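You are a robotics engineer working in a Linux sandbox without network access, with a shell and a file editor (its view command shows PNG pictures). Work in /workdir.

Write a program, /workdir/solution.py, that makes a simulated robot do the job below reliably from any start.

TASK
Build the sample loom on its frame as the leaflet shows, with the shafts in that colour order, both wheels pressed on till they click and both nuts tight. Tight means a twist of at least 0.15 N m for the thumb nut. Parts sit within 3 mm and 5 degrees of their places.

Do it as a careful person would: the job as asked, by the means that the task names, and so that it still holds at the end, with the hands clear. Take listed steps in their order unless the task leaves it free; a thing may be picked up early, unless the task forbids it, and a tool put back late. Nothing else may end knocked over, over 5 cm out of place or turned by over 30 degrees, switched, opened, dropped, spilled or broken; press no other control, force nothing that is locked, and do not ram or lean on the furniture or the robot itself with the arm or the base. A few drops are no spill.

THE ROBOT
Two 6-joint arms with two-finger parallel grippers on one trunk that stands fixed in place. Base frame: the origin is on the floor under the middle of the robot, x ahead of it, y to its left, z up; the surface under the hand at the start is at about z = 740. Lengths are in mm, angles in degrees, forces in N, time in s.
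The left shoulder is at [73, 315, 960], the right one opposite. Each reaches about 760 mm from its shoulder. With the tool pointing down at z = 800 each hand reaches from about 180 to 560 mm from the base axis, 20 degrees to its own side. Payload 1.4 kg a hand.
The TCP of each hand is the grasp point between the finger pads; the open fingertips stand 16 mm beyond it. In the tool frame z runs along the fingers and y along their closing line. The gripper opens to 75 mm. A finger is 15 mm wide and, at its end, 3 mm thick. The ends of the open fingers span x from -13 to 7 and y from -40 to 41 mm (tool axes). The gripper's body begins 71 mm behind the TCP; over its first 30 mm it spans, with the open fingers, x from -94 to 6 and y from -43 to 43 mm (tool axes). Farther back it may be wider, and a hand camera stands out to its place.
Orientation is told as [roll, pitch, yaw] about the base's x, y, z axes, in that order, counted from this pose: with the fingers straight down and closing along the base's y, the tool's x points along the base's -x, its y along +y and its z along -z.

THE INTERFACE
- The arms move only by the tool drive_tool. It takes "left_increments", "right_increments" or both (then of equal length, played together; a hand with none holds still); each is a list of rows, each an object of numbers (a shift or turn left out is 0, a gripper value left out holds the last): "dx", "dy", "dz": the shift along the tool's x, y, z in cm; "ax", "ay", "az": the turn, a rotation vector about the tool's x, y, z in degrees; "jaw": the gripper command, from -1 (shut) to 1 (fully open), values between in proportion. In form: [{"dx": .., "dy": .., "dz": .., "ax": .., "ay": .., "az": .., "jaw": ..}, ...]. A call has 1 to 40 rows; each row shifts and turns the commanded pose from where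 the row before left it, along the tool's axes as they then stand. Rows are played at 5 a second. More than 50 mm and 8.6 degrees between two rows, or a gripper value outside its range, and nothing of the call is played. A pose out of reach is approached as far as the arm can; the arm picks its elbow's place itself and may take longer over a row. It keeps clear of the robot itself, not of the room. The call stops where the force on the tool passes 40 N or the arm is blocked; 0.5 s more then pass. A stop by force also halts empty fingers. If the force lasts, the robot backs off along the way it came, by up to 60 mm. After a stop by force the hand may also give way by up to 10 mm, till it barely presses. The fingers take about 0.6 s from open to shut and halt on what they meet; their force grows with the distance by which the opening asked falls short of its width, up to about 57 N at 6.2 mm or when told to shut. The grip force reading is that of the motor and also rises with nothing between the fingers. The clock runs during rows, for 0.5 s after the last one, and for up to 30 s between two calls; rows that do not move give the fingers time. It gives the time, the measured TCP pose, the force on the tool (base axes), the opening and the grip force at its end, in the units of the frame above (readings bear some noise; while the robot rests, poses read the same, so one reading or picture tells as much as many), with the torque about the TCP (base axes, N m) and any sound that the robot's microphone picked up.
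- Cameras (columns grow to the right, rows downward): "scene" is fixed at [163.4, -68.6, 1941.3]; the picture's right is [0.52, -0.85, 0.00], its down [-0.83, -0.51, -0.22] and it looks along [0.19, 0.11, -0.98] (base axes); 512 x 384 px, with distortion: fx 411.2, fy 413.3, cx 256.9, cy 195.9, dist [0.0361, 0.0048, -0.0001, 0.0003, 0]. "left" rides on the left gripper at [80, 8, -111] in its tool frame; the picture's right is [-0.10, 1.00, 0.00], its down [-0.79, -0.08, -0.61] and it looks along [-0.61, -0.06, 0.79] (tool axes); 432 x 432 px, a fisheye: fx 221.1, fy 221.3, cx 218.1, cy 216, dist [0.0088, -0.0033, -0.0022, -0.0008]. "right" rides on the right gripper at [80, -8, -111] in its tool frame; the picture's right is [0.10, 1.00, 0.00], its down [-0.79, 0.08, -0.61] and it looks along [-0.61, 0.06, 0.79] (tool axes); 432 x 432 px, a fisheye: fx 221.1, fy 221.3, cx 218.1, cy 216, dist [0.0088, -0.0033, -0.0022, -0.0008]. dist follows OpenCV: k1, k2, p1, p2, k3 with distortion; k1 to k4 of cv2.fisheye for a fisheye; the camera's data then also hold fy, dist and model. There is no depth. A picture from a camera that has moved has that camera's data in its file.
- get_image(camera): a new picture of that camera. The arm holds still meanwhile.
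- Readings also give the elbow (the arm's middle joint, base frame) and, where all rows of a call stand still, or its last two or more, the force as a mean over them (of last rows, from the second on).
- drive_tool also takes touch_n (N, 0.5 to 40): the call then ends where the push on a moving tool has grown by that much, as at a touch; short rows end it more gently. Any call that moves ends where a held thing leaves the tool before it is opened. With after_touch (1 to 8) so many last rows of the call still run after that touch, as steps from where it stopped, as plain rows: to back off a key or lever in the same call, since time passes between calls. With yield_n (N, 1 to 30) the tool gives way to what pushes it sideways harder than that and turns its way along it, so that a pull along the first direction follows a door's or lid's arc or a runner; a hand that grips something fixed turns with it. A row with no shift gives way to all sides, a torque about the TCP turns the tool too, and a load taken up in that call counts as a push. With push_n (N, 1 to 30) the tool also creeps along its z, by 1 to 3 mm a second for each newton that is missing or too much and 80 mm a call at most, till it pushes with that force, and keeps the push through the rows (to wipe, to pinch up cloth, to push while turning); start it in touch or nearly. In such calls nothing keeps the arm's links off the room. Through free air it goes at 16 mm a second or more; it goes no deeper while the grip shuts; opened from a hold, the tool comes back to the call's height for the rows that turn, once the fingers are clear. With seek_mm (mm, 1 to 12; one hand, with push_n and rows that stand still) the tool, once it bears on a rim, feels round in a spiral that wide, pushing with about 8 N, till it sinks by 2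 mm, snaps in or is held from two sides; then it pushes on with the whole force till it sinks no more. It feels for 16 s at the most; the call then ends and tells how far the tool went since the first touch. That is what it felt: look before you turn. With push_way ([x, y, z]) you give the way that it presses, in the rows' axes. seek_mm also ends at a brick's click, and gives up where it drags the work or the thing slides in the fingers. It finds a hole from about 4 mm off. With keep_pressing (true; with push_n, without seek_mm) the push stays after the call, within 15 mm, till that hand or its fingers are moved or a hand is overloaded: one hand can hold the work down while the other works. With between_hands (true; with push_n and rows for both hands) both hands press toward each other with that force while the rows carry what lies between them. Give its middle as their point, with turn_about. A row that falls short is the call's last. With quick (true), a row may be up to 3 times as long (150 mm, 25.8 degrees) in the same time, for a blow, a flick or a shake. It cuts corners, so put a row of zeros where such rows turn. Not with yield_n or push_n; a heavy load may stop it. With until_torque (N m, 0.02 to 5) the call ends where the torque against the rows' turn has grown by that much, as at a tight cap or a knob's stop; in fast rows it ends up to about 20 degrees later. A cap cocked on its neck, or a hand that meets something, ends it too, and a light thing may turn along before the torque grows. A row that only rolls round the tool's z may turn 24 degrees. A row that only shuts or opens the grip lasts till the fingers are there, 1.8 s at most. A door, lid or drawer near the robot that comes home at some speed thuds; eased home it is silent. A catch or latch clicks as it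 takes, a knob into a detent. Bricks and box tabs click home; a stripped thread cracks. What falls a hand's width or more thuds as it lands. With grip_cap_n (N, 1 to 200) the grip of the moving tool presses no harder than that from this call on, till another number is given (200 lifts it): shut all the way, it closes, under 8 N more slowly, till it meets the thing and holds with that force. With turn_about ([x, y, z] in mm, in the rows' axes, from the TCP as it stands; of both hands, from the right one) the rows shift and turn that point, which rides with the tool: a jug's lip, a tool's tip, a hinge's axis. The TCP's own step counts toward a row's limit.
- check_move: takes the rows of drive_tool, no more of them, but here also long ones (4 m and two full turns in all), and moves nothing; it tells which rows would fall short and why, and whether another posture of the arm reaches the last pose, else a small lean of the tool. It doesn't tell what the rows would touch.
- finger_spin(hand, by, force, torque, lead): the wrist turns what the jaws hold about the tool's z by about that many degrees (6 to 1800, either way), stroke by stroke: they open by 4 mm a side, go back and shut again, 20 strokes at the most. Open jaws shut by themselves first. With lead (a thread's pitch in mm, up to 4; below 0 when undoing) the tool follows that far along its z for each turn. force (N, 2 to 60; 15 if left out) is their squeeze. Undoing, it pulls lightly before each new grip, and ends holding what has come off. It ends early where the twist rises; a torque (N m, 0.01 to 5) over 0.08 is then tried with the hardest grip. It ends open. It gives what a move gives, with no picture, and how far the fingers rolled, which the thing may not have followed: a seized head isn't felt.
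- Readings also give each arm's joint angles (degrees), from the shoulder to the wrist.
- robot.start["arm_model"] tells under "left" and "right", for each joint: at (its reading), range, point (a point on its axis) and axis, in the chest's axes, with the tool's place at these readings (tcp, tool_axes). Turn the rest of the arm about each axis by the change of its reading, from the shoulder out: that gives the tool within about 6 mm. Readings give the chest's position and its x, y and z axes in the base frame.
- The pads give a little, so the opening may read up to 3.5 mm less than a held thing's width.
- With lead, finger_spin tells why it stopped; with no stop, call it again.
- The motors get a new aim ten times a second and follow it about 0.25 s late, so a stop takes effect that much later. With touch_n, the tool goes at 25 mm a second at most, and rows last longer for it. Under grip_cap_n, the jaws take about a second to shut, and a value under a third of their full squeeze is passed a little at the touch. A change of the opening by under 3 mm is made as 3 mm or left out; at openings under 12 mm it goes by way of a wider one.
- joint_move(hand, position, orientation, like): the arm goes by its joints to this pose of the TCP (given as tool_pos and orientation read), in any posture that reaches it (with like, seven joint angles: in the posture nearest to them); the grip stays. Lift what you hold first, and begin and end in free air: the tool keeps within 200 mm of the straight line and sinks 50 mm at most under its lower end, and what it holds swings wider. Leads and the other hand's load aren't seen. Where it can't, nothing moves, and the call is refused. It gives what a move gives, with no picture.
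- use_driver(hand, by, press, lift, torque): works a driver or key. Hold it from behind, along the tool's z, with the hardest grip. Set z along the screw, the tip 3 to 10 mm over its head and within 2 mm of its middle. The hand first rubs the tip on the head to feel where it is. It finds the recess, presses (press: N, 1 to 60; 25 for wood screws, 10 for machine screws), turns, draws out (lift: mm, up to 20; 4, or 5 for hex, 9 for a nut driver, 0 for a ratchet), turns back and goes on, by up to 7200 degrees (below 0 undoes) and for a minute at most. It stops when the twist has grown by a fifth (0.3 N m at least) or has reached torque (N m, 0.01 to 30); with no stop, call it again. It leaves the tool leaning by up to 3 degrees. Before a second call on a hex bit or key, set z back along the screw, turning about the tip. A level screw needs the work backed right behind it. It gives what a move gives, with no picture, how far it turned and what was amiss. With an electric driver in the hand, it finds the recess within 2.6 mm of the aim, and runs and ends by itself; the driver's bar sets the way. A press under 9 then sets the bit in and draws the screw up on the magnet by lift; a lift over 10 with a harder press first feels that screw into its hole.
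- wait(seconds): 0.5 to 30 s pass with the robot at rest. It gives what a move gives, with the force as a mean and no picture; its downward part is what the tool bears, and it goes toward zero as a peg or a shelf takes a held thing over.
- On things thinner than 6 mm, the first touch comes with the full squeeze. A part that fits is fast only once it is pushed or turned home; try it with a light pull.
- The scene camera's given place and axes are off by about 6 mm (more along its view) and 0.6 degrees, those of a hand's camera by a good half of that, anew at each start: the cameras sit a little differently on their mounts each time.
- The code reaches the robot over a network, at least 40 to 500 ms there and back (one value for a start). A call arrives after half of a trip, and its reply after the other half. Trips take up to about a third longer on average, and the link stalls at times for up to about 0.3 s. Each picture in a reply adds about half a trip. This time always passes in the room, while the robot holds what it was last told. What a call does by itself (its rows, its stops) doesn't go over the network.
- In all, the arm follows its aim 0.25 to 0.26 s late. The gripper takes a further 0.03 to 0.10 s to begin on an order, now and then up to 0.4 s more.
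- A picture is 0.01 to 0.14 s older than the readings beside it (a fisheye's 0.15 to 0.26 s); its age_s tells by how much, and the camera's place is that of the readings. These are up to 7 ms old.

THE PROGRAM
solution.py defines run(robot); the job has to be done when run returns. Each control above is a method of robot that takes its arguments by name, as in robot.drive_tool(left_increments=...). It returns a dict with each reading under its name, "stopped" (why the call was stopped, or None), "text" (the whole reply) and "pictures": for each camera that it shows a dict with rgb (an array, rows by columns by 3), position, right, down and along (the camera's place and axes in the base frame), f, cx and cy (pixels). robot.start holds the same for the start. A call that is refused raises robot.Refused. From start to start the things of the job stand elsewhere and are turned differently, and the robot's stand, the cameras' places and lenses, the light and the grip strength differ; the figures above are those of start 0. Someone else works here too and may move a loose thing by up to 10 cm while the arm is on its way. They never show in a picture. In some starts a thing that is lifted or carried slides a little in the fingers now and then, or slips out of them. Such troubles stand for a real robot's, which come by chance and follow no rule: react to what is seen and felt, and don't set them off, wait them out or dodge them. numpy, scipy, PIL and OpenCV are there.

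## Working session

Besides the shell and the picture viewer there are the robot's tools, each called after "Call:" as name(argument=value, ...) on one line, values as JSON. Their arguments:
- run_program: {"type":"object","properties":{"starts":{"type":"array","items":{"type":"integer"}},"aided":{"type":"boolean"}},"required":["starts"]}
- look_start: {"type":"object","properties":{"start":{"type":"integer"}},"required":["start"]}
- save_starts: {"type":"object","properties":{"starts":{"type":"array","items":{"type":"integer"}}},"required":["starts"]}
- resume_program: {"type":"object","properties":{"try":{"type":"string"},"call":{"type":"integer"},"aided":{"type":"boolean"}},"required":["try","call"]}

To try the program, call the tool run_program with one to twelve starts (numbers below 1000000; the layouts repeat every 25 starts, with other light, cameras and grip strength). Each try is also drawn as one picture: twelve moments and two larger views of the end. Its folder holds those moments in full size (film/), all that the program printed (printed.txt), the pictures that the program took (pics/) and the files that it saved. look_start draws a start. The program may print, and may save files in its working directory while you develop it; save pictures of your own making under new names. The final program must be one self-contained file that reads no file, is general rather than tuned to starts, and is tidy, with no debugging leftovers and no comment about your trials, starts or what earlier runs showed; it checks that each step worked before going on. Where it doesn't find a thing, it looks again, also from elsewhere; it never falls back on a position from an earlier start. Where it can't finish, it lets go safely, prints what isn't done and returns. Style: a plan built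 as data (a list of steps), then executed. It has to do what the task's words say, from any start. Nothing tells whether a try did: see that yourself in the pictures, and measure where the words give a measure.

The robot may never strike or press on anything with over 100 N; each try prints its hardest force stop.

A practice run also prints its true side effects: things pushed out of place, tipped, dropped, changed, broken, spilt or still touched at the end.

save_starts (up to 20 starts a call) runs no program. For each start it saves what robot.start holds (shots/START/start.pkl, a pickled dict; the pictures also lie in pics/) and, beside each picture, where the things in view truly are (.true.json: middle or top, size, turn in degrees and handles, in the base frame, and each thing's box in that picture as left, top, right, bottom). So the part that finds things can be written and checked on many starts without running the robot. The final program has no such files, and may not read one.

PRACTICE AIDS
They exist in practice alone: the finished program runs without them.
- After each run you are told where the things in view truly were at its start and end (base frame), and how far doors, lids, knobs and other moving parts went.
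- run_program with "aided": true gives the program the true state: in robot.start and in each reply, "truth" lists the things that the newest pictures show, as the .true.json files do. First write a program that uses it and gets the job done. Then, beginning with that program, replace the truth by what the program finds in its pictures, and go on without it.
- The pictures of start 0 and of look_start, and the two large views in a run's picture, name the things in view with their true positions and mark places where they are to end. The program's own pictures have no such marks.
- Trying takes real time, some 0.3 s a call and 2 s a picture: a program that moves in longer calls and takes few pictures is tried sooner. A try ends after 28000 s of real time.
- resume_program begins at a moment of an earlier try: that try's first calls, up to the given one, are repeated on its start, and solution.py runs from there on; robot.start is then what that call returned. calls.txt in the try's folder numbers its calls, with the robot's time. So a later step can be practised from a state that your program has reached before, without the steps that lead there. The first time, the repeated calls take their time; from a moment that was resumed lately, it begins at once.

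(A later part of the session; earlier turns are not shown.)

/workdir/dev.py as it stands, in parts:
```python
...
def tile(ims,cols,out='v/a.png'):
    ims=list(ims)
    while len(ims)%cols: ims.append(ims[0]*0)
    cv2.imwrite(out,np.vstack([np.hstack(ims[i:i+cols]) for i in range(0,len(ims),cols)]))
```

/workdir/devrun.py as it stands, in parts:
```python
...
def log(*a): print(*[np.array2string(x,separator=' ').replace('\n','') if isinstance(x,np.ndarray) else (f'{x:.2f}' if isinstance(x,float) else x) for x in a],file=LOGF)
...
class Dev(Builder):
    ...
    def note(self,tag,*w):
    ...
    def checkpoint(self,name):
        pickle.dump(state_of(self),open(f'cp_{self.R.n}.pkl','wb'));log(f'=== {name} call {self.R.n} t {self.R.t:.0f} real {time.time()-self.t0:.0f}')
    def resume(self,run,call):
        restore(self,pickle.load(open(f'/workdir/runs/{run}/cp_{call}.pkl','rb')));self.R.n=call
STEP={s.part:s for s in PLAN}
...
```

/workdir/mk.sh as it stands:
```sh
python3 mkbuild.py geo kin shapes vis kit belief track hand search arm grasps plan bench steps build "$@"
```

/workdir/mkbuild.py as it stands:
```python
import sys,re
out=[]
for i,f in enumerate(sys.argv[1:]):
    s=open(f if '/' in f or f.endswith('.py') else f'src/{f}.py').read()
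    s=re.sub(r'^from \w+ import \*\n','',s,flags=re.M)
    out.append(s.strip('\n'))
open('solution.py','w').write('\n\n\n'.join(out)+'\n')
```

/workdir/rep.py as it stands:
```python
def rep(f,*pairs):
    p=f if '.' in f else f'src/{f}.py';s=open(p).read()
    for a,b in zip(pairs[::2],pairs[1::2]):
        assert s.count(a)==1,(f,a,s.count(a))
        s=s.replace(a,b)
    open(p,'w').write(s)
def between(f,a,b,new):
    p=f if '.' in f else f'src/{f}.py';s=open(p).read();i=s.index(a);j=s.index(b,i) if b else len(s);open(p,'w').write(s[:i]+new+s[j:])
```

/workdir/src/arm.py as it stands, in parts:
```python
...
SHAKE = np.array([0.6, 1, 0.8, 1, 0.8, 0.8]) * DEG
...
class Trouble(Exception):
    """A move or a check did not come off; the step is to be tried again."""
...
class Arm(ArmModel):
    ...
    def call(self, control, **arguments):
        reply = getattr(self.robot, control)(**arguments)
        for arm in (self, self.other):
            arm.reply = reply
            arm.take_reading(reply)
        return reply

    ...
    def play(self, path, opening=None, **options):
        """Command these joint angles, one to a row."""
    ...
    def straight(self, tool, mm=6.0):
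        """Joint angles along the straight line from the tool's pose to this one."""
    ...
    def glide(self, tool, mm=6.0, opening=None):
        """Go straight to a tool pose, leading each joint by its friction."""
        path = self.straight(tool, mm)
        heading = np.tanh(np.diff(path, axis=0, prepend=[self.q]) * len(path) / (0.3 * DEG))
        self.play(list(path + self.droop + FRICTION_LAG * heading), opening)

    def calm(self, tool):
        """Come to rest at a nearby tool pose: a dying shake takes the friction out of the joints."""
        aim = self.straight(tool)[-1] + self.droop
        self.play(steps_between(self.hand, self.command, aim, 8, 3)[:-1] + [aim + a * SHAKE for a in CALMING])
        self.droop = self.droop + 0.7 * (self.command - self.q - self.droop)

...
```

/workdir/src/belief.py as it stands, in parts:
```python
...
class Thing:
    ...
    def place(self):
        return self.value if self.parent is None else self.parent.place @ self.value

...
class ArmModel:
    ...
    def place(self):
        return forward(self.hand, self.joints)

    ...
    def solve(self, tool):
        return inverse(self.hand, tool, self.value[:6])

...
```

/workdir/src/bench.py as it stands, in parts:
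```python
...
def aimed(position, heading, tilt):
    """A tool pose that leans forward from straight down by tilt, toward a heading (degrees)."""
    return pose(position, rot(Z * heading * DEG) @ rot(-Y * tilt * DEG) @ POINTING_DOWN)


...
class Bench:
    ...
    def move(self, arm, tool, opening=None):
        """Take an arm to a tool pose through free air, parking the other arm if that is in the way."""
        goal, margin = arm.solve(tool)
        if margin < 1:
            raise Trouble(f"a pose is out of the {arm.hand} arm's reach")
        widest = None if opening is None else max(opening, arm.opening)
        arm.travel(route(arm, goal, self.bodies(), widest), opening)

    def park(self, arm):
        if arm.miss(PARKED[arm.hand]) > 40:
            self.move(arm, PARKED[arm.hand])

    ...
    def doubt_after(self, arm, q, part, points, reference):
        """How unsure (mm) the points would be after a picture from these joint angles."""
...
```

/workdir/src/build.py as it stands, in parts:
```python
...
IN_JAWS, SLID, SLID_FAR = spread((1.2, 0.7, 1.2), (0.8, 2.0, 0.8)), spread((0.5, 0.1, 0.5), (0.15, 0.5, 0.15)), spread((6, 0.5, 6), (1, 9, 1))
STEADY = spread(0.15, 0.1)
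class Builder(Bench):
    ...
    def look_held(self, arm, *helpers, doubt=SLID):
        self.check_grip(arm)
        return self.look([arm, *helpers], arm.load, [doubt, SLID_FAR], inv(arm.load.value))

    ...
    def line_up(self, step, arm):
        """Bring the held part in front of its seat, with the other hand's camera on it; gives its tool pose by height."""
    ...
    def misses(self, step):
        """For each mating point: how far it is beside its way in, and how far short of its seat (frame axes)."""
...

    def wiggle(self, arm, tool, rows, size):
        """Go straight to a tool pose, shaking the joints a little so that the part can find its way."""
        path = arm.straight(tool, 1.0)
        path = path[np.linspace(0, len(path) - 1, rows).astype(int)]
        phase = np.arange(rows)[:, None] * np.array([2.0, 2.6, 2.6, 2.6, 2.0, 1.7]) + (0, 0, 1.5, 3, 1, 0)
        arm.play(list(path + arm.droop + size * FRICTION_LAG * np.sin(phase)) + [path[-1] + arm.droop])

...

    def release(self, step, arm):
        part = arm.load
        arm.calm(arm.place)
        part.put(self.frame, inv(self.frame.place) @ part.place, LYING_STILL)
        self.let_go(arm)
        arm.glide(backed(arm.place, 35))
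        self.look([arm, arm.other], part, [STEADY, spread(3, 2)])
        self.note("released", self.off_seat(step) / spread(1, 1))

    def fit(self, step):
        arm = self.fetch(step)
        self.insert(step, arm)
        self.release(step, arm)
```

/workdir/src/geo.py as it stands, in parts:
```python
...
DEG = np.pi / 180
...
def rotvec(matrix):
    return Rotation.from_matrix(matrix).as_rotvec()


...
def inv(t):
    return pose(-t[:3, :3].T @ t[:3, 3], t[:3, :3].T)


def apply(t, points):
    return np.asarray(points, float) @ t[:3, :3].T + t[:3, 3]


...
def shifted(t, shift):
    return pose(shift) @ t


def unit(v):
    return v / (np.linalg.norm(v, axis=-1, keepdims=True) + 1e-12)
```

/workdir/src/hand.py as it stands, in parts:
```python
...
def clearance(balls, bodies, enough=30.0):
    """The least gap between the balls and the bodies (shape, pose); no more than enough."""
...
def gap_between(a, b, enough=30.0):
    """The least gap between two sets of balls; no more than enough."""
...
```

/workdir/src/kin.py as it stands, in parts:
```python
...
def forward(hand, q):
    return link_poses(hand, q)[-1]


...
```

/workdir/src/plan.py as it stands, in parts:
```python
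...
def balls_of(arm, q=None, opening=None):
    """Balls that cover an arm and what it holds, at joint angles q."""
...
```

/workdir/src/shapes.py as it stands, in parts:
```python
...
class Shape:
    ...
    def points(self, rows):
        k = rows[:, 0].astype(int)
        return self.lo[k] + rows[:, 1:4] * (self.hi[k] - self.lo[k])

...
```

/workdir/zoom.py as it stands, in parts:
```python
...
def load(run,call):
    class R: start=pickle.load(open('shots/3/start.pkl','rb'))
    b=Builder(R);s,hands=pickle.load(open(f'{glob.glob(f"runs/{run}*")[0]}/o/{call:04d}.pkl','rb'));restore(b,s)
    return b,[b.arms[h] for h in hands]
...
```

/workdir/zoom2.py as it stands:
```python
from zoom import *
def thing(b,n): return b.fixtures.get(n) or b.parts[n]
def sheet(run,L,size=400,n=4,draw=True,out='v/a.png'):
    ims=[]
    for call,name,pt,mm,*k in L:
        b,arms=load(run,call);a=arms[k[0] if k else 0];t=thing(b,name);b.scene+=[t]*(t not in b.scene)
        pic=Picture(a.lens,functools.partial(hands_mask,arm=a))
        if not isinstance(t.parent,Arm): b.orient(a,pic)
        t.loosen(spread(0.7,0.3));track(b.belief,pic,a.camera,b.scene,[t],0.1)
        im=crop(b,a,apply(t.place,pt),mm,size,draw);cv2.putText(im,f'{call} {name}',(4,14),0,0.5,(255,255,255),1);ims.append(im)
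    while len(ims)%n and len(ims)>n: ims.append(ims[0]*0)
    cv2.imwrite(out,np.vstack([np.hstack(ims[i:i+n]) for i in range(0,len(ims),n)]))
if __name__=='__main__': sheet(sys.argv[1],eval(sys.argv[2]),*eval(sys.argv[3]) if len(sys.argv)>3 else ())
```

```bash
cd /workdir; cat > /tmp/e.py <<'EOF'
from rep import *
rep('arm','''    def calm(self, tool):''','''    def ease(self, tool, mm=1.0, sway=0.55):
        """Go slowly to a tool pose while the joints sway by about their friction, so that they yield to what guides them."""
        path = self.straight(tool, mm)
        path = np.vstack([path, [path[-1]] * 4]) + self.droop
        self.play(list(path + sway * SHAKE * np.resize([1, 1, -1, -1], len(path))[:, None]) + [path[-1]])

    def calm(self, tool):''')
between('build','    def wiggle(','    def release(','''    def survey_step(self, step, arm, doubt=SLID):
        self.look_held(arm, arm.other, doubt=doubt)
        aside, heights = self.misses(step)
        self.note("   at", aside[:, :2] if step.way[2] else aside, heights, np.array(arm.reply[arm.hand + "_mean force"]), (arm.command - arm.q - arm.droop) / DEG)
        return np.abs(aside).max(), heights

    def enter(self, step, arm, tool_at):
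        """Line the part up just over its way in and lower it; look, and try again if it rides on the rim."""
        for attempt in range(8):
            for _ in range(4):
                arm.calm(tool_at(step.depth + 3))
                if self.survey_step(step, arm, STEADY)[0] < 0.9:
                    break
            self.note("enter")
            arm.ease(tool_at(step.depth - 10))
            heights = self.survey_step(step, arm)[1]
            if heights.max() < step.depth - 4:
                return heights
            arm.glide(tool_at(step.depth + 5))
        raise Trouble("it would not go in")

    def insert(self, step, arm):
        tool_at = self.line_up(step, arm)
        heights = self.enter(step, arm, tool_at)
        while heights.max() > 40:
            arm.ease(tool_at(max(heights.max() - 60, 15)), 3.0)
            before, heights = heights, self.survey_step(step, arm)[1]
            if heights.max() > before.max() - 8:
                raise Trouble("it jams on the way in")
        for attempt in range(5):
            self.note("home")
            arm.ease(tool_at(-3 - 4 * attempt), 1.5)
            heights = self.survey_step(step, arm)[1]
            if heights.max() < 1.2:
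                break

''')
EOF
PYTHONPATH=. python3 /tmp/e.py
cat > d4.py <<'EOF'
def run(robot):
    b=Dev(robot);b.resume('016_start0',40)
    try:
        for n in ('front roller','back roller','back beam','front beam'):
            b.fit(STEP[n]);b.checkpoint(n)
    except Exception:
        log(traceback.format_exc())
EOF
sh mk.sh devrun.py d4.py; python3 -c "import solution"
```

```text
(no output)
```

Call:
resume_program(try="016_start0", call=40)

```text
start 0: the program ran to its end; ended at 110 s after 17 calls; force stops 0; side effects: sl roller is still touched; picture: runs/017_start0/film.png
truly, at the start (base frame, mm): heddle shaft middle [336.0, 327.0, 846.0], turned -90.0 degrees; heddle shaft middle [378.0, 327.0, 846.0], turned -90.0 degrees; heddle shaft middle [420.0, 327.0, 846.0], turned -90.0 degrees; heddle shaft middle [462.0, 327.0, 846.0], turned -90.0 degrees; reed middle [294.0, 327.0, 798.0], turned -90.0 degrees; castle post middle [540.0, 415.0, 848.0], turned -90.0 degrees; beater arm middle [540.0, 360.0, 818.0], turned -90.0 degrees; castle post middle [540.0, 250.0, 848.0], turned 90.0 degrees; beater arm middle [540.0, 305.0, 818.0], turned 90.0 degrees; apron roller middle [291.0, -337.0, 767.0], turned 180.0 degrees; cross beam middle [406.0, -330.0, 757.0], turned -90.0 degrees; apron roller middle [351.0, -337.0, 767.0], turned 180.0 degrees; cross beam middle [458.0, -330.0, 757.0], turned -90.0 degrees; beater cap middle [511.0, -330.0, 765.0], turned -90.0 degrees; castle top middle [584.0, -330.0, 764.0], turned -90.0 degrees; ratchet wheel middle [315.0, 187.0, 772.0], turned 0.0 degrees
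truly, at the end (base frame, mm): heddle shaft middle [336.0, 327.0, 846.0], turned -90.0 degrees; heddle shaft middle [378.0, 327.0, 846.0], turned -90.0 degrees; heddle shaft middle [420.0, 327.0, 846.0], turned -90.0 degrees; heddle shaft middle [462.0, 327.0, 846.0], turned -90.0 degrees; reed middle [294.0, 327.0, 798.0], turned -90.0 degrees; castle post middle [540.0, 415.0, 848.0], turned -90.0 degrees; beater arm middle [540.0, 360.0, 818.0], turned -90.0 degrees; castle post middle [540.0, 250.0, 848.0], turned 90.0 degrees; beater arm middle [540.0, 305.0, 818.0], turned 90.0 degrees; apron roller middle [317.0, -9.0, 825.0], turned 5.0 degrees; cross beam middle [406.0, -330.0, 757.0], turned -90.0 degrees; apron roller middle [351.0, -337.0, 767.0], turned 180.0 degrees; cross beam middle [458.0, -330.0, 757.0], turned -90.0 degrees; beater cap middle [511.0, -330.0, 765.0], turned -90.0 degrees; castle top middle [584.0, -330.0, 764.0], turned -90.0 degrees; ratchet wheel middle [315.0, 187.0, 772.0], turned 0.0 degrees
```

```bash
cd /workdir; cat runs/017_start0/log.txt
```

```text
  40     0s chain right c=1.8 p=[-0. -3.  5.] z=[ 0.  0. -1.] y=[-1.  0. -0.] |
  44    93s look roller 1 share 0.69 seen 63 
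  47    96s look roller 1 share 0.72 seen 53 WIDE
  48    98s closing [-1.3  0.   0.5  0.1 -0.1  0.1]
  52   103s look roller 1 share 0.76 seen 35 
  52   103s chain right c=0.0 p=[-1. -1.  4.] z=[-0. -0. -1.] y=[-1. -0.  0.] |
  56   109s look roller 1 share 0.81 seen 38 
Traceback (most recent call last):
  File "solution.py", line 1699, in run
    b.fit(STEP[n]);b.checkpoint(n)
    ~~~~~^^^^^^^^^
  File "solution.py", line 1611, in fit
    self.insert(step, arm)
    ~~~~~~~~~~~^^^^^^^^^^^
  File "solution.py", line 1586, in insert
    tool_at = self.line_up(step, arm)
  File "solution.py", line 1550, in line_up
    self.move(helper, self.viewpoint(helper, part, [point for point, _ in step.mates], self.frame), 75)
                      ~~~~~~~~~~~~~~^^^^^^^^^^^^^^^^^^^^^^^^^^^^^^^^^^^^^^^^^^^^^^^^^^^^^^^^^^^^^^
  File "solution.py", line 1320, in viewpoint
    raise Trouble(f"found no place for the {arm.hand} arm to look from")
<run_path>.Trouble: found no place for the left arm to look from
```

```bash
cd /workdir; cat > /tmp/e.py <<'EOF'
from rep import *
between('bench','    def viewpoint(','    def doubt_after(','''    def lookouts(self, arm, focus, count, ranges=(130, 340)):
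        """Tool poses, with their joint angles, in free air from which an arm's camera has a point in the clear part of its view."""
        rng, size = np.random.default_rng(int(arm.reply["time_s"])), 12000
        cameras = np.tile(np.eye(4), (size, 1, 1))
        cameras[:, :3, :3] = Rotation.random(size, random_state=rng).as_matrix()
        sights = unit(np.c_[rng.uniform(-0.4, 0.4, size), rng.uniform(-0.7, -0.15, size), np.ones(size)])
        toward = np.einsum("nij,nj->ni", cameras[:, :3, :3], sights)
        cameras[:, :3, 3] = focus - toward * rng.uniform(*ranges, (size, 1))
        tools = cameras @ inv(arm.camera.value)
        joints, margin = arm.solve(tools)
        bodies, other = self.bodies(), balls_of(arm.other)

        def free(k):
            balls = balls_of(arm, joints[k])
            return gap_between(balls, other, 50) > 45 and clearance(balls, bodies) > 24

        return [(tools[k], joints[k]) for k in itertools.islice(filter(free, np.flatnonzero((margin > 6) & (toward[:, 2] < 0.1))), count)]

    def viewpoint(self, arm, part, points, reference):
        """A tool pose from which a picture will best tell where these points on the part lie on the reference."""
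        choices = self.lookouts(arm, apply(part.place, points).mean(0), 20)
        if not choices:
            raise Trouble(f"found no place for the {arm.hand} arm to look from")
        return min(choices, key=lambda c: self.doubt_after(arm, c[1], part, points, reference) + 0.004 * np.abs(c[1] - arm.joints).sum())[0]

''')
EOF
PYTHONPATH=. python3 /tmp/e.py; cat > /tmp/v.py <<'EOF'
import sys; sys.path.insert(0,'.')
from zoom import *
b,arms=load('017',56)
L=b.arms['left'];part=b.parts['front roller']
print(part.place, b.frame.place)
import time;t=time.time()
print(len(b.lookouts(L,part.place[:3,3],100)),time.time()-t)
t=time.time();print(b.viewpoint(L,part,[(0,110,0),(0,-110,0)],b.frame),time.time()-t)
EOF
python3 /tmp/v.py
```

```text
[[  0.9  -0.   -0.5 319.8]
 [  0.    1.    0.   -3.1]
 [  0.5  -0.    0.9 836.6]
 [  0.    0.    0.    1. ]] [[  1.    0.    0.  438. ]
 [ -0.    1.    0.    1.3]
 [ -0.   -0.    1.  730.7]
 [  0.    0.    0.    1. ]]
11 1.2652907371520996
[[ -0.9   0.1  -0.3 426.9]
 [  0.3   0.8  -0.6  75. ]
 [  0.2  -0.6  -0.8 877.6]
 [  0.    0.    0.    1. ]] 1.8151283264160156
```

View /workdir/runs/017_start0/o/0056.jpg

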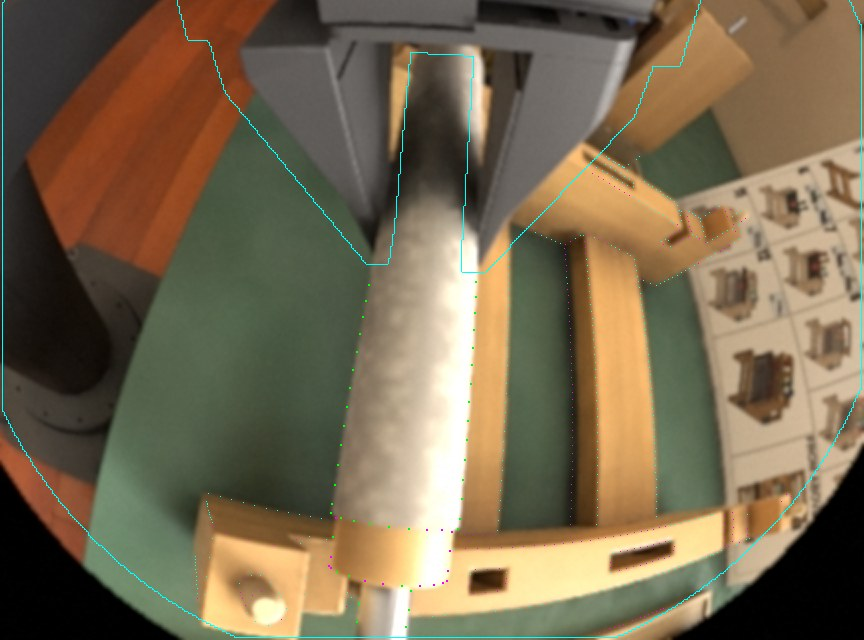

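```bash
cd /workdir; cat > /tmp/e.py <<'EOF'
from rep import *
rep('bench','def lookouts(self, arm, focus, count, ranges=(130, 340)):','def lookouts(self, arm, points, count, ranges=(130, 380)):',
'has a point in the clear','has one of the points in the clear',
'int(arm.reply["time_s"])), 12000','int(arm.reply["time_s"])), 25000',
'cameras[:, :3, 3] = focus - toward','cameras[:, :3, 3] = rng.choice([*points, points.mean(0)], size) - toward',
'apply(part.place, points).mean(0), 20)','apply(part.place, points), 20)')
EOF
PYTHONPATH=. python3 /tmp/e.py; sed -i 's/part.place\[:3,3\],100/apply(part.place,[(0,110,0),(0,-110,0)]),100/' /tmp/v.py; python3 /tmp/v.py | tail -5; sh mk.sh devrun.py d4.py
```

```text
66 2.372114419937134
[[ -0.9   0.3  -0.3 412.9]
 [  0.4   0.7  -0.5  25.8]
 [  0.1  -0.6  -0.8 850.2]
 [  0.    0.    0.    1. ]] 1.8065752983093262
```

Call:
resume_program(try="016_start0", call=40)

```text
start 0: the program ran to its end; ended at 315 s after 150 calls; force stops 0; side effects: sl beam is still touched; picture: runs/018_start0/film.png
truly, at the start (base frame, mm): heddle shaft middle [336.0, 327.0, 846.0], turned -90.0 degrees; heddle shaft middle [378.0, 327.0, 846.0], turned -90.0 degrees; heddle shaft middle [420.0, 327.0, 846.0], turned -90.0 degrees; heddle shaft middle [462.0, 327.0, 846.0], turned -90.0 degrees; reed middle [294.0, 327.0, 798.0], turned -90.0 degrees; castle post middle [540.0, 415.0, 848.0], turned -90.0 degrees; beater arm middle [540.0, 360.0, 818.0], turned -90.0 degrees; castle post middle [540.0, 250.0, 848.0], turned 90.0 degrees; beater arm middle [540.0, 305.0, 818.0], turned 90.0 degrees; apron roller middle [291.0, -337.0, 767.0], turned 180.0 degrees; cross beam middle [406.0, -330.0, 757.0], turned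 -90.0 degrees; apron roller middle [351.0, -337.0, 767.0], turned 180.0 degrees; cross beam middle [458.0, -330.0, 757.0], turned -90.0 degrees; beater cap middle [511.0, -330.0, 765.0], turned -90.0 degrees; castle top middle [584.0, -330.0, 764.0], turned -90.0 degrees; ratchet wheel middle [315.0, 187.0, 772.0], turned 0.0 degrees
truly, at the end (base frame, mm): heddle shaft middle [336.0, 327.0, 846.0], turned -90.0 degrees; heddle shaft middle [378.0, 327.0, 846.0], turned -90.0 degrees; heddle shaft middle [420.0, 327.0, 846.0], turned -90.0 degrees; heddle shaft middle [462.0, 327.0, 846.0], turned -90.0 degrees; reed middle [294.0, 327.0, 798.0], turned -90.0 degrees; castle post middle [540.0, 415.0, 848.0], turned -90.0 degrees; beater arm middle [540.0, 360.0, 818.0], turned -90.0 degrees; castle post middle [540.0, 250.0, 848.0], turned 90.0 degrees; beater arm middle [540.0, 305.0, 818.0], turned 90.0 degrees; apron roller middle [320.0, -10.0, 798.0], turned 0.0 degrees; cross beam middle [406.0, -330.0, 757.0], turned -90.0 degrees; apron roller middle [540.0, -8.0, 798.0], turned -180.0 degrees; cross beam middle [463.0, -329.0, 757.0], turned -90.0 degrees; beater cap middle [511.0, -330.0, 765.0], turned -90.0 degrees; castle top middle [584.0, -330.0, 764.0], turned -90.0 degrees; ratchet wheel middle [315.0, 187.0, 772.0], turned 0.0 degrees
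```

```bash
cd /workdir; cat runs/018_start0/log.txt
```

```text
  40     0s chain right c=1.8 p=[-0. -3.  5.] z=[ 0.  0. -1.] y=[-1.  0. -0.] |
  44    93s look roller 1 share 0.77 seen 65 WIDE
  47    96s look roller 1 share 0.68 seen 55 
  48    98s closing [-1.5 -0.4  0.7  0.   0.2 -0. ]
  52   103s look roller 1 share 0.73 seen 36 
  52   103s chain right c=0.0 p=[-1. -1.  3.] z=[-0. -0. -1.] y=[-1. -0.  0.] |
  56   109s look roller 1 share 0.81 seen 38 
  61   118s look roller 2 share 0.65 seen 92 
  65   123s look roller 2 share 0.68 seen 86 
  65   123s    at [[-4.1  1.2] [-3.5  1.2]] [23.1 21.8] [-0.3 -0.3 -1.3] [-0.1 -0.1 -0.1  0.1  0.1 -0.1]
  69   128s look roller 2 share 0.65 seen 89 
  69   128s    at [[-1.3  0.7] [-0.2  0.7]] [22.8 21.7] [-0.2 -0.3 -1.3] [ 0.1 -0.1 -0.1  0.2  0.2  0.1]
  73   132s look roller 2 share 0.64 seen 92 
  73   132s    at [[-0.8  0.5] [-0.6  0.5]] [24.6 24.6] [-0.3 -0.4 -1.6] [ 0.  -0.   0.   0.   0.1  0. ]
  73   132s enter
  77   138s look roller 2 share 0.69 seen 87 
  77   138s    at [[1.6 0.5] [0.5 0.5]] [19.4 19.4] [-0.2  0.9 -0.2] [ 0.1  0.5  0.8 -1.5 -0.2 -0.2]
  82   144s look roller 2 share 0.68 seen 94 
  82   144s    at [[1.  0.5] [0.5 0.5]] [26.4 25.2] [-0.6 -0.7 -1.4] [ 0.   0.   0.   0.1 -0.  -0. ]
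  86   149s look roller 2 share 0.66 seen 92 
  86   149s    at [[0.2 0.6] [0.2 0.6]] [26.2 26. ] [-0.2 -0.5 -1.8] [-0.  -0.   0.1 -0.1 -0.  -0. ]
  86   149s enter
  90   155s look roller 2 share 0.69 seen 81 
  90   155s    at [[ 0.4  0.4] [-0.1  0.4]] [16.6 17.4] [-0.5  0.8 -1. ] [-0.   0.2  0.6 -1.1 -0.2 -0.2]
  90   155s home
  94   162s look roller 2 share 0.68 seen 70 
  94   162s    at [[-0.1  0.6] [ 0.1  0.6]] [3.  1.1] [-0.3  0.4 -1. ] [-0.   0.7  0.2 -0.7 -0.1 -0.1]
  94   162s home
  98   167s look roller 2 share 0.65 seen 71 
  98   167s    at [[0.7 0.6] [0.1 0.6]] [1.4 0.4] [-1.5 -0.8  1.2] [ 0.   1.1  0.1 -0.8 -0.2 -0.1]
  98   167s home
 102   172s look roller 2 share 0.66 seen 69 
 102   172s    at [[0.6 0.6] [0.  0.6]] [1.7 0.3] [-1.6 -0.7  2.7] [-0.1  1.6  0.3 -1.5 -0.5 -0.3]
 102   172s home
 106   178s look roller 2 share 0.68 seen 68 
 106   178s    at [[0.6 0.7] [0.  0.7]] [1.4 0.6] [-3.4 -0.4  4.7] [-0.4  1.9  0.5 -2.2 -1.3 -0.5]
 106   178s home
 110   184s look roller 2 share 0.70 seen 69 
 110   184s    at [[ 0.5  0.9] [-0.   0.9]] [1.2 0.6] [-3.7 -1.2  6. ] [-0.7  2.4  0.5 -2.5 -2.1 -0.7]
 116   192s look roller 2 share 0.66 seen 104 
 116   192s released [-0.1  0.6  1.4  0.1 -0.  -0.2]
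=== front roller call 116 t 192 real 222
 116   192s chain right c=1.5 p=[-0. -3.  4.] z=[ 0.   0.2 -1. ] y=[-1.  0. -0.] |
 122   206s look roller 1 share 0.81 seen 52 
 125   210s look roller 1 share 0.79 seen 45 
 129   220s closing [-0.2  1.2 -0.4  0.1  0.2 -0.2]
 133   224s look roller 1 share 0.86 seen 25 WIDE
 133   224s chain right c=0.0 p=[-0. -8.  5.] z=[-0.   0.2 -1. ] y=[-1. -0.  0.] |
 137   230s look roller 1 share 0.84 seen 35 
 142   238s look roller 2 share 0.74 seen 93 
 146   243s look roller 2 share 0.83 seen 98 
 146   243s    at [[-5.5  1. ] [-4.5  1. ]] [21.9 22.3] [ 0.3 -0.3 -0.8] [-0.1  0.  -0.1 -0.2  0.1 -0.1]
 150   247s look roller 2 share 0.76 seen 92 
 150   247s    at [[-4.4  0.5] [-2.3  0.5]] [22.3 21.5] [-0.4 -0.2 -1.2] [-0.   0.  -0.2  0.1  0.2 -0. ]
 154   252s look roller 2 share 0.79 seen 89 
 154   252s    at [[-3.2  0.2] [-2.6  0.2]] [22.9 23.7] [-1.  -1.  -1.3] [-0.  -0.   0.  -0.2  0.  -0.1]
 158   256s look roller 2 share 0.77 seen 96 
 158   256s    at [[0.9 0.8] [1.  0.8]] [24.9 26.4] [-0.1  0.1 -1. ] [-0.  -0.1  0.2 -0.1 -0.1  0.1]
 158   256s enter
 162   262s look roller 2 share 0.81 seen 88 
 162   262s    at [[2.3 0.7] [0.4 0.7]] [17.1 18. ] [-1.8 -0.9 -0.9] [-0.   0.3  0.7 -1.  -0.3 -0.2]
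 162   262s home
 166   268s look roller 2 share 0.84 seen 65 WIDE
 166   268s    at [[ 2.  -2.1] [ 1.9 -2.1]] [ 2.1 -1.5] [-0.4  1.3  0.5] [-0.1  0.2  0.3 -0.4 -0.5 -0.1]
 166   268s home
 170   273s look roller 2 share 0.78 seen 71 
 170   273s    at [[ 2.4 -0.5] [ 0.8 -0.5]] [-0.1 -0.7] [-3.9 -2.1  1.2] [ 0.1  0.5  0.8 -1.3 -0.1 -0.2]
 176   281s look roller 2 share 0.73 seen 82 
 176   281s released [ 1.5  0.6 -0.4  0.  -0.  -0.5]
=== back roller call 176 t 281 real 388
 176   281s chain right c=2.7 p=[  0. -42.  19.] z=[ 0.  0. -1.] y=[1. 0. 0.] | left c=2.1 p=[-4. -3.  9.] z=[1.  0.2 0. ] y=[ 0.  0. -1.] |
 182   299s look beam 1 share 0.57 seen 36 
 185   302s look beam 1 share 0.62 seen 31 
 189   314s closing [ -3.3  12.  -13.4  -2.7  -0.1   0.1]
Traceback (most recent call last):
  File "solution.py", line 1706, in run
    b.fit(STEP[n]);b.checkpoint(n)
    ~~~~~^^^^^^^^^
  File "solution.py", line 1617, in fit
    arm = self.fetch(step)
  File "solution.py", line 1537, in fetch
    self.pick(part, chain[0])
    ~~~~~~~~~^^^^^^^^^^^^^^^^
  File "solution.py", line 1503, in pick
    self.attach(part, hold, self.close_on(part, hold))
    ~~~~~~~~~~~^^^^^^^^^^^^^^^^^^^^^^^^^^^^^^^^^^^^^^^
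  File "solution.py", line 1497, in attach
    self.check_grip(hold.arm)
    ~~~~~~~~~~~~~~~^^^^^^^^^^
  File "solution.py", line 1473, in check_grip
    raise Trouble(f"the {arm.hand} hand does not hold it (opening {arm.opening:.0f} mm)")
<run_path>.Trouble: the right hand does not hold it (opening 0 mm)
```

```bash
cd /workdir; cat > d5.py <<'EOF'
def run(robot):
    b=Dev(robot);b.resume('016_start0',40)
    R=b.arms['right'];L=b.arms['left'];out=[]
    try:
        b.park(L)
        for tool in (aimed((330,-50,900),90,0),aimed((480,-200,950),30,50)):
            b.move(R,tool);c0=R.command.copy();seq=list(np.arange(0,2.01,0.2))+list(np.arange(1.8,-2.01,-0.2))+list(np.arange(-1.8,0.6,0.2))
            for a in seq:
                R.play([c0+a*DEG*np.array([1,1,-1,1,1,1])*np.array([0.5,0.7,0.7,1,1,1])]);out.append((R.command/DEG,R.q/DEG,R.reply['right_wrist_force']))
            for _ in range(3):
                R.call('wait',seconds=2);out.append((R.command/DEG,R.q/DEG,R.reply['right_wrist_force']))
        pickle.dump(out,open('out.pkl','wb'))
    except Exception:
        log(traceback.format_exc())
EOF
sh mk.sh devrun.py d5.py
```

```text
(no output)
```

Call:
resume_program(try="016_start0", call=40)

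```text
start 0: the program ran to its end; ended at 182 s after 95 calls; force stops 0; side effects: none; picture: runs/019_start0/film.png
truly, at the start (base frame, mm): heddle shaft middle [336.0, 327.0, 846.0], turned -90.0 degrees; heddle shaft middle [378.0, 327.0, 846.0], turned -90.0 degrees; heddle shaft middle [420.0, 327.0, 846.0], turned -90.0 degrees; heddle shaft middle [462.0, 327.0, 846.0], turned -90.0 degrees; reed middle [294.0, 327.0, 798.0], turned -90.0 degrees; castle post middle [540.0, 415.0, 848.0], turned -90.0 degrees; beater arm middle [540.0, 360.0, 818.0], turned -90.0 degrees; castle post middle [540.0, 250.0, 848.0], turned 90.0 degrees; beater arm middle [540.0, 305.0, 818.0], turned 90.0 degrees; apron roller middle [291.0, -337.0, 767.0], turned 180.0 degrees; cross beam middle [406.0, -330.0, 757.0], turned -90.0 degrees; apron roller middle [351.0, -337.0, 767.0], turned 180.0 degrees; cross beam middle [458.0, -330.0, 757.0], turned -90.0 degrees; beater cap middle [511.0, -330.0, 765.0], turned -90.0 degrees; castle top middle [584.0, -330.0, 764.0], turned -90.0 degrees; ratchet wheel middle [315.0, 187.0, 772.0], turned 0.0 degrees
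truly, at the end (base frame, mm): heddle shaft middle [336.0, 327.0, 846.0], turned -90.0 degrees; heddle shaft middle [378.0, 327.0, 846.0], turned -90.0 degrees; heddle shaft middle [420.0, 327.0, 846.0], turned -90.0 degrees; heddle shaft middle [462.0, 327.0, 846.0], turned -90.0 degrees; reed middle [294.0, 327.0, 798.0], turned -90.0 degrees; castle post middle [540.0, 415.0, 848.0], turned -90.0 degrees; beater arm middle [540.0, 360.0, 818.0], turned -90.0 degrees; castle post middle [540.0, 250.0, 848.0], turned 90.0 degrees; beater arm middle [540.0, 305.0, 818.0], turned 90.0 degrees; apron roller middle [291.0, -337.0, 767.0], turned 180.0 degrees; cross beam middle [406.0, -330.0, 757.0], turned -90.0 degrees; apron roller middle [351.0, -337.0, 767.0], turned 180.0 degrees; cross beam middle [458.0, -330.0, 757.0], turned -90.0 degrees; beater cap middle [511.0, -330.0, 765.0], turned -90.0 degrees; castle top middle [584.0, -330.0, 764.0], turned -90.0 degrees; ratchet wheel middle [315.0, 187.0, 772.0], turned 0.0 degrees
```

```bash
cd /workdir; cat > /tmp/p.py <<'EOF'
import pickle,numpy as np,cv2
o=pickle.load(open('runs/019_start0/out.pkl','rb'));n=len(o)//2
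im=np.full((520,1560,3),255,np.uint8)
for k in range(2):
    C=np.array([x[0] for x in o[k*n:k*n+n]]);Q=np.array([x[1] for x in o[k*n:k*n+n]]);F=np.array([x[2] for x in o[k*n:k*n+n]])
    for j in range(6):
        P=np.c_[(C[:,j]-C[0,j])*55+130+260*j,-(Q[:,j]-C[0,j])*55+130+260*k].astype(int)
        cv2.line(im,(260*j+20,260*k+240),(260*j+240,260*k+20),(200,200,200))
        for g in (-1,0,1): cv2.line(im,(260*j+20,260*k+130+55*g),(260*j+240,260*k+130+55*g),(225,225,225))
        cv2.polylines(im,[P],False,(255,0,0))
        for p in P: cv2.circle(im,tuple(p),2,(0,0,255),-1)
        cv2.circle(im,tuple(P[0]),5,(0,150,0),1)
    print(np.round(C[0],1));print(np.round(Q[-4:]-C[-1],2));print(F[[3,6,10,15,20,30,35,-4,-1]])
cv2.imwrite('v/a.png',im)
EOF
python3 /tmp/p.py
```

```text
[ 47.4  29.   84.9  67.7  90.9 -41. ]
[[-0.19 -0.52  0.2   0.04 -0.39 -0.21]
 [-0.16 -0.45  0.11  0.13 -0.4  -0.09]
 [-0.14 -0.44  0.09  0.12 -0.4  -0.03]
 [-0.12 -0.43  0.08  0.11 -0.38 -0.03]]
[[-1.6  0.1 -0.1]
 [-0.8 -1.6  0.6]
 [-1.2 -1.8 -0.8]
 [ 0.3  0.6  0.5]
 [ 1.1  0.2  0.1]
 [ 0.3  1.4 -0.1]
 [-0.5  0.1  0.8]
 [ 1.2 -0.9  0.5]
 [-0.4 -1.2 -0.1]]
[  8.7   4.5 117.4  11.3  74.7 -12.6]
[[-0.03 -0.86  1.   -0.82 -0.15 -0.33]
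 [ 0.01 -0.87  0.97 -0.82 -0.13 -0.31]
 [ 0.02 -0.86  0.96 -0.82 -0.13 -0.31]
 [ 0.03 -0.82  0.9  -0.82 -0.14 -0.3 ]]
[[-0.1 -0.7  0. ]
 [-0.3 -0.4 -0.3]
 [-0.6 -0.4 -0.5]
 [ 0.4  0.5 -0.8]
 [ 1.6  0.8  0.5]
 [ 1.6  1.   0.4]
 [ 0.   0.   1. ]
 [-1.1 -0.6 -0.8]
 [-1.1 -0.4 -0.3]]
```

View /workdir/v/a.png

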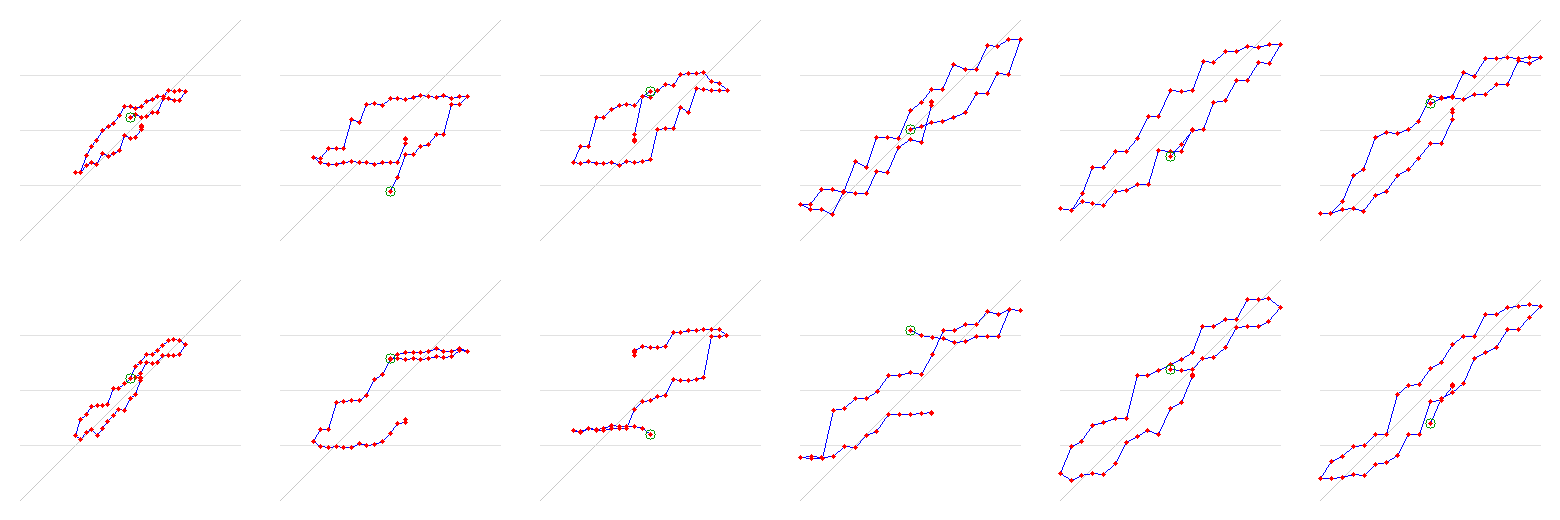

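```bash
cd /workdir; cat > d5.py <<'EOF'
def stroke(R,tool,h0,mm,bias,least=1.6):
    n=int(round(h0/mm));P=R.solve(np.array([shifted(tool,Z*h) for h in np.linspace(h0,0,n+1)]))[0]
    d=P[-1]-P[0];extra=np.sign(d+1e-9)*np.maximum(least*DEG*SHAKE/DEG-np.abs(d),0)
    P=P-extra*np.clip(1-np.arange(n+1)*mm/14,0,1)[:,None]+bias
    R.play([(R.command+P[0])/2,P[0],P[0]]+list(P[1:]))
def err(R,tool):
    T=forward(R.hand,R.q);return np.r_[T[:3,3]-tool[:3,3],rotvec(T[:3,:3]@tool[:3,:3].T)/DEG*2]
def run(robot):
    b=Dev(robot);b.resume('016_start0',40)
    R=b.arms['right'];L=b.arms['left'];rng=np.random.default_rng(0)
    try:
        b.park(L)
        for tool in (aimed((330,-50,900),90,0),aimed((480,-150,950),20,50),aimed((520,-20,900),90,15)):
            b.move(R,tool);q=R.solve(tool)[0];log('POSE',q/DEG,(R.solve(shifted(tool,-Z*10))[0]-q)/DEG)
            for mm in (2.5,6):
                bias=np.zeros(6)
                for k in range(4):
                    stroke(R,tool,24,mm,bias);log(mm,'rehearse',err(R,tool),(R.command-R.q)/DEG)
                    if k<2: bias=R.command-R.q
                for dz in (3,6,10):
                    t=shifted(tool,-Z*dz);stroke(R,t,24+dz,mm,bias);log(mm,'deeper',dz,err(R,t),(R.command-R.q)/DEG)
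            for amps in ([1.6,1.3,1.05,.85,.65,.45,.25],):
                bias=np.zeros(6)
                for k in range(6):
                    R.play([q+rng.choice([-2,2],6)*DEG]*2)
                    R.play([q+bias+a*(-1)**i*SHAKE for i,a in enumerate(amps) for _ in (0,1)]+[q+bias]);log('calm',err(R,tool),(R.command-R.q)/DEG)
                    if k<1: bias=R.command-R.q
    except Exception:
        log(traceback.format_exc())
EOF
sh mk.sh devrun.py d5.py
```

```text
(no output)
```

Call:
resume_program(try="016_start0", call=40)

```text
start 0: the program ran to its end; ended at 200 s after 44 calls; force stops 0; side effects: none; picture: runs/020_start0/film.png
truly, at the start (base frame, mm): heddle shaft middle [336.0, 327.0, 846.0], turned -90.0 degrees; heddle shaft middle [378.0, 327.0, 846.0], turned -90.0 degrees; heddle shaft middle [420.0, 327.0, 846.0], turned -90.0 degrees; heddle shaft middle [462.0, 327.0, 846.0], turned -90.0 degrees; reed middle [294.0, 327.0, 798.0], turned -90.0 degrees; castle post middle [540.0, 415.0, 848.0], turned -90.0 degrees; beater arm middle [540.0, 360.0, 818.0], turned -90.0 degrees; castle post middle [540.0, 250.0, 848.0], turned 90.0 degrees; beater arm middle [540.0, 305.0, 818.0], turned 90.0 degrees; apron roller middle [291.0, -337.0, 767.0], turned 180.0 degrees; cross beam middle [406.0, -330.0, 757.0], turned -90.0 degrees; apron roller middle [351.0, -337.0, 767.0], turned 180.0 degrees; cross beam middle [458.0, -330.0, 757.0], turned -90.0 degrees; beater cap middle [511.0, -330.0, 765.0], turned -90.0 degrees; castle top middle [584.0, -330.0, 764.0], turned -90.0 degrees; ratchet wheel middle [315.0, 187.0, 772.0], turned 0.0 degrees
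truly, at the end (base frame, mm): heddle shaft middle [336.0, 327.0, 846.0], turned -90.0 degrees; heddle shaft middle [378.0, 327.0, 846.0], turned -90.0 degrees; heddle shaft middle [420.0, 327.0, 846.0], turned -90.0 degrees; heddle shaft middle [462.0, 327.0, 846.0], turned -90.0 degrees; reed middle [294.0, 327.0, 798.0], turned -90.0 degrees; castle post middle [540.0, 415.0, 848.0], turned -90.0 degrees; beater arm middle [540.0, 360.0, 818.0], turned -90.0 degrees; castle post middle [540.0, 250.0, 848.0], turned 90.0 degrees; beater arm middle [540.0, 305.0, 818.0], turned 90.0 degrees; apron roller middle [291.0, -337.0, 767.0], turned 180.0 degrees; cross beam middle [406.0, -330.0, 757.0], turned -90.0 degrees; apron roller middle [351.0, -337.0, 767.0], turned 180.0 degrees; cross beam middle [458.0, -330.0, 757.0], turned -90.0 degrees; beater cap middle [511.0, -330.0, 765.0], turned -90.0 degrees; castle top middle [584.0, -330.0, 764.0], turned -90.0 degrees; ratchet wheel middle [315.0, 187.0, 772.0], turned 0.0 degrees
```

```bash
cd /workdir; cat runs/020_start0/log.txt
```

```text
POSE [ 47.4  29.9  84.9  65.1  90.  -42.6] [ 0.   0.5  1.6 -2.1  0.   0. ]
2.50 rehearse [ 1.1  0.6  6.2  1.4 -0.2  0.2] [ 0.2  0.6  0.6 -0.6  0.4  0.3]
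2.50 rehearse [-0.6 -0.1 -0.1 -0.2 -0.2  0.2] [ 0.1  0.7  0.5 -0.6  0.3  0.3]
2.50 rehearse [ 0.6 -0.6  1.   0.  -0.3 -0.5] [ 0.2  0.8  0.5 -0.7  0.2  0.2]
2.50 rehearse [ 0.8  0.4 -0.5  0.7 -0.1 -0.2] [ 0.2  0.7  0.4 -0.3  0.5  0.3]
2.50 deeper 3 [ 1.  -0.5  0.3  0.5 -0.2 -0.3] [ 0.3  0.8  0.3 -0.4  0.4  0.4]
2.50 deeper 6 [ 1.  -0.   0.5  0.4 -0.1 -0.2] [ 0.3  0.7  0.6 -0.6  0.4  0.3]
2.50 deeper 10 [ 0.6  0.5 -0.1  0.6 -0.1 -0.1] [ 0.2  0.8  0.4 -0.3  0.4  0.3]
6 rehearse [ 1.4  0.3  5.9  1.5 -0.3 -0.2] [ 0.3  0.6  0.6 -0.5  0.4  0.2]
6 rehearse [-0.4  0.  -1.4 -0.1 -0.2  0.2] [ 0.2  0.6  0.2 -0.2  0.3  0.2]
6 rehearse [0.8 0.5 1.9 0.4 0.2 0. ] [ 0.3  0.5  0.8 -0.6  0.5  0.3]
6 rehearse [-0.4 -0.8  0.1 -0.1  0.4  0.2] [ 0.2  0.6  0.2 -0.3  0.4  0.3]
6 deeper 3 [ 1.  -0.6  2.4  0.4  0.3 -0. ] [ 0.4  0.7  0.6 -0.7  0.5  0.4]
6 deeper 6 [ 1.1 -0.4  2.7  0.3 -0.3 -0. ] [ 0.3  0.8  0.5 -0.5  0.3  0.3]
6 deeper 10 [ 0.9  0.1  2.4  0.3  0.  -0.2] [ 0.3  0.7  0.7 -0.6  0.4  0.2]
calm [-1.1  1.2  0.5  0.1  0.2 -0.2] [-0.2 -0.1  0.2 -0.2  0.1 -0.3]
calm [-0.1 -1.2 -1.5 -0.9  0.3  0. ] [-0.2 -0.3  0.2 -0.4 -0.1 -0.3]
calm [ 1.3 -2.5 -1.9 -0.7  0.  -0.5] [ 0.1 -0.2 -0.  -0.1 -0.1 -0.2]
calm [ 1.1 -1.9 -0.6 -0.6  0.3 -0.2] [ 0.1 -0.3  0.4 -0.5 -0.  -0.1]
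calm [ 0.  -3.2 -4.2 -1.   1.1 -0. ] [ 0.1 -0.4 -0.3 -0.1  0.2  0.1]
calm [0.5 1.2 1.  0.1 0.1 0.4] [-0.3 -0.3  0.8 -0.6  0.1 -0.1]
POSE [ 19.6   7.  116.2   6.8  89.7  -0.3] [ 0.   0.8  1.5 -2.3  0.   0. ]
2.50 rehearse [ 0.3 -0.9  4.9 -0.6 -0.6  0.5] [ 0.1  0.5  0.5 -0.8 -0.   0.5]
2.50 rehearse [ 1.4  0.4  1.6  0.6 -0.3  0.2] [ 0.2  0.4  0.8 -0.7  0.3  0.5]
2.50 rehearse [-0.8  1.1  1.   0.   0.5 -0.6] [-0.1  0.5  1.1 -1.3 -0.   0.1]
2.50 rehearse [-0.5  0.1  0.2  0.4  0.2 -0.4] [ 0.2  0.5  0.7 -0.8  0.3  0.2]
2.50 deeper 3 [-1.4 -0.1 -0.3 -0.4  0.3 -0.3] [ 0.   0.6  0.7 -1.   0.   0.4]
2.50 deeper 6 [-0.7  0.2 -0.6  0.1  0.4 -0.7] [ 0.1  0.4  0.8 -0.8  0.   0.1]
2.50 deeper 10 [-0.4  0.2  0.6  0.   0.7 -0.5] [ 0.1  0.4  1.2 -1.4  0.2  0.2]
6 rehearse [ 1.2 -0.6  7.   0.2 -1.   0. ] [ 0.1  0.5  0.7 -0.8  0.1  0.1]
6 rehearse [-0.7 -1.  -0.9  0.1 -0.6  0. ] [ 0.2  0.8  0.  -0.1  0.1  0.3]
6 rehearse [ 1.8  0.2  0.1 -0.6  1.2 -0.2] [ 0.2  0.1  1.2 -1.3 -0.   0.3]
6 rehearse [1.1 0.8 2.2 0.1 0.4 0. ] [ 0.2  0.6  0.9 -0.9  0.2  0.2]
6 deeper 3 [-0.2 -0.5  1.4 -0.1  1.1  0.1] [ 0.4  0.7  0.8 -1.2  0.4  0.3]
6 deeper 6 [-0.7 -0.8  1.7 -0.5  0.9 -0.3] [ 0.3  0.9  0.7 -1.3 -0.   0.2]
6 deeper 10 [-1.2  0.4 -1.5 -0.4  1.4  0.1] [ 0.1  0.6  0.4 -0.9  0.1  0.2]
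Traceback (most recent call last):
  File "solution.py", line 1726, in run
    R.play([q+rng.choice([-2,2],6)*DEG]*2)
    ~~~~~~^^^^^^^^^^^^^^^^^^^^^^^^^^^^^^^^
  File "solution.py", line 915, in play
    reply = self.call("drive_tool", **{self.hand + "_increments": rows}, **options)
  File "solution.py", line 894, in call
    reply = getattr(self.robot, control)(**arguments)
  File "solution.py", line 1629, in g
    self.n+=1;r=f(**a);self.t=r.get('time_s',self.t)
                ~^^^^^
Refused: row 1 steps farther than a row can; nothing moved
```

View /workdir/runs/018_start0/o/0176.jpg

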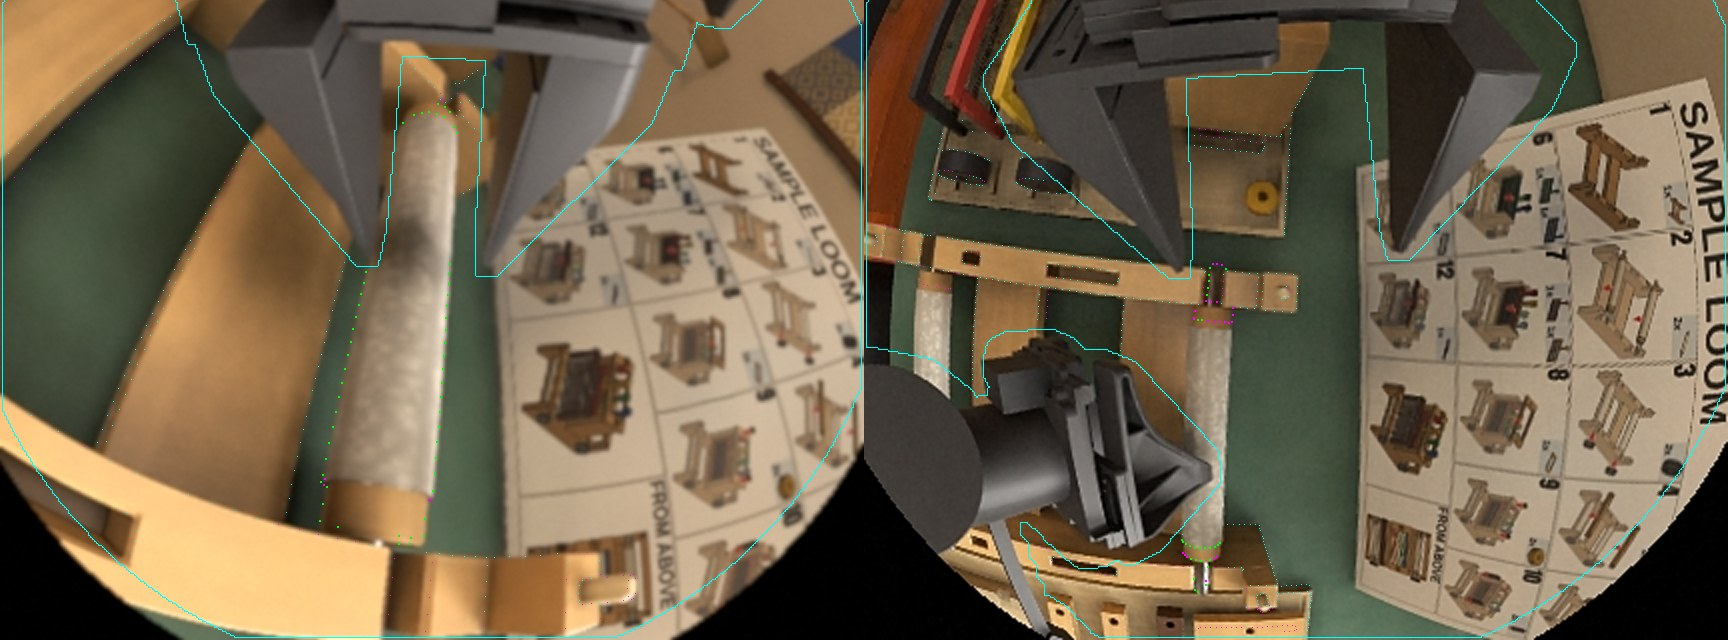

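```bash
cd /workdir; python3 - <<'EOF'
from zoom2 import *
sheet('018',[(176,'back roller',(0,-80,0),30,0),(176,'back roller',(0,100,0),30,1),(176,'back roller',(0,-110,0),30,1)],440,3,True,'v/a.png')
sheet('018',[(176,'back roller',(0,-80,0),30,0),(176,'back roller',(0,100,0),30,1),(176,'back roller',(0,-110,0),30,1)],440,3,False,'v/b.png')
cv2.imwrite('v/a.png',np.vstack([cv2.imread('v/a.png'),cv2.imread('v/b.png')]))
EOF
```

```text
(no output)
```

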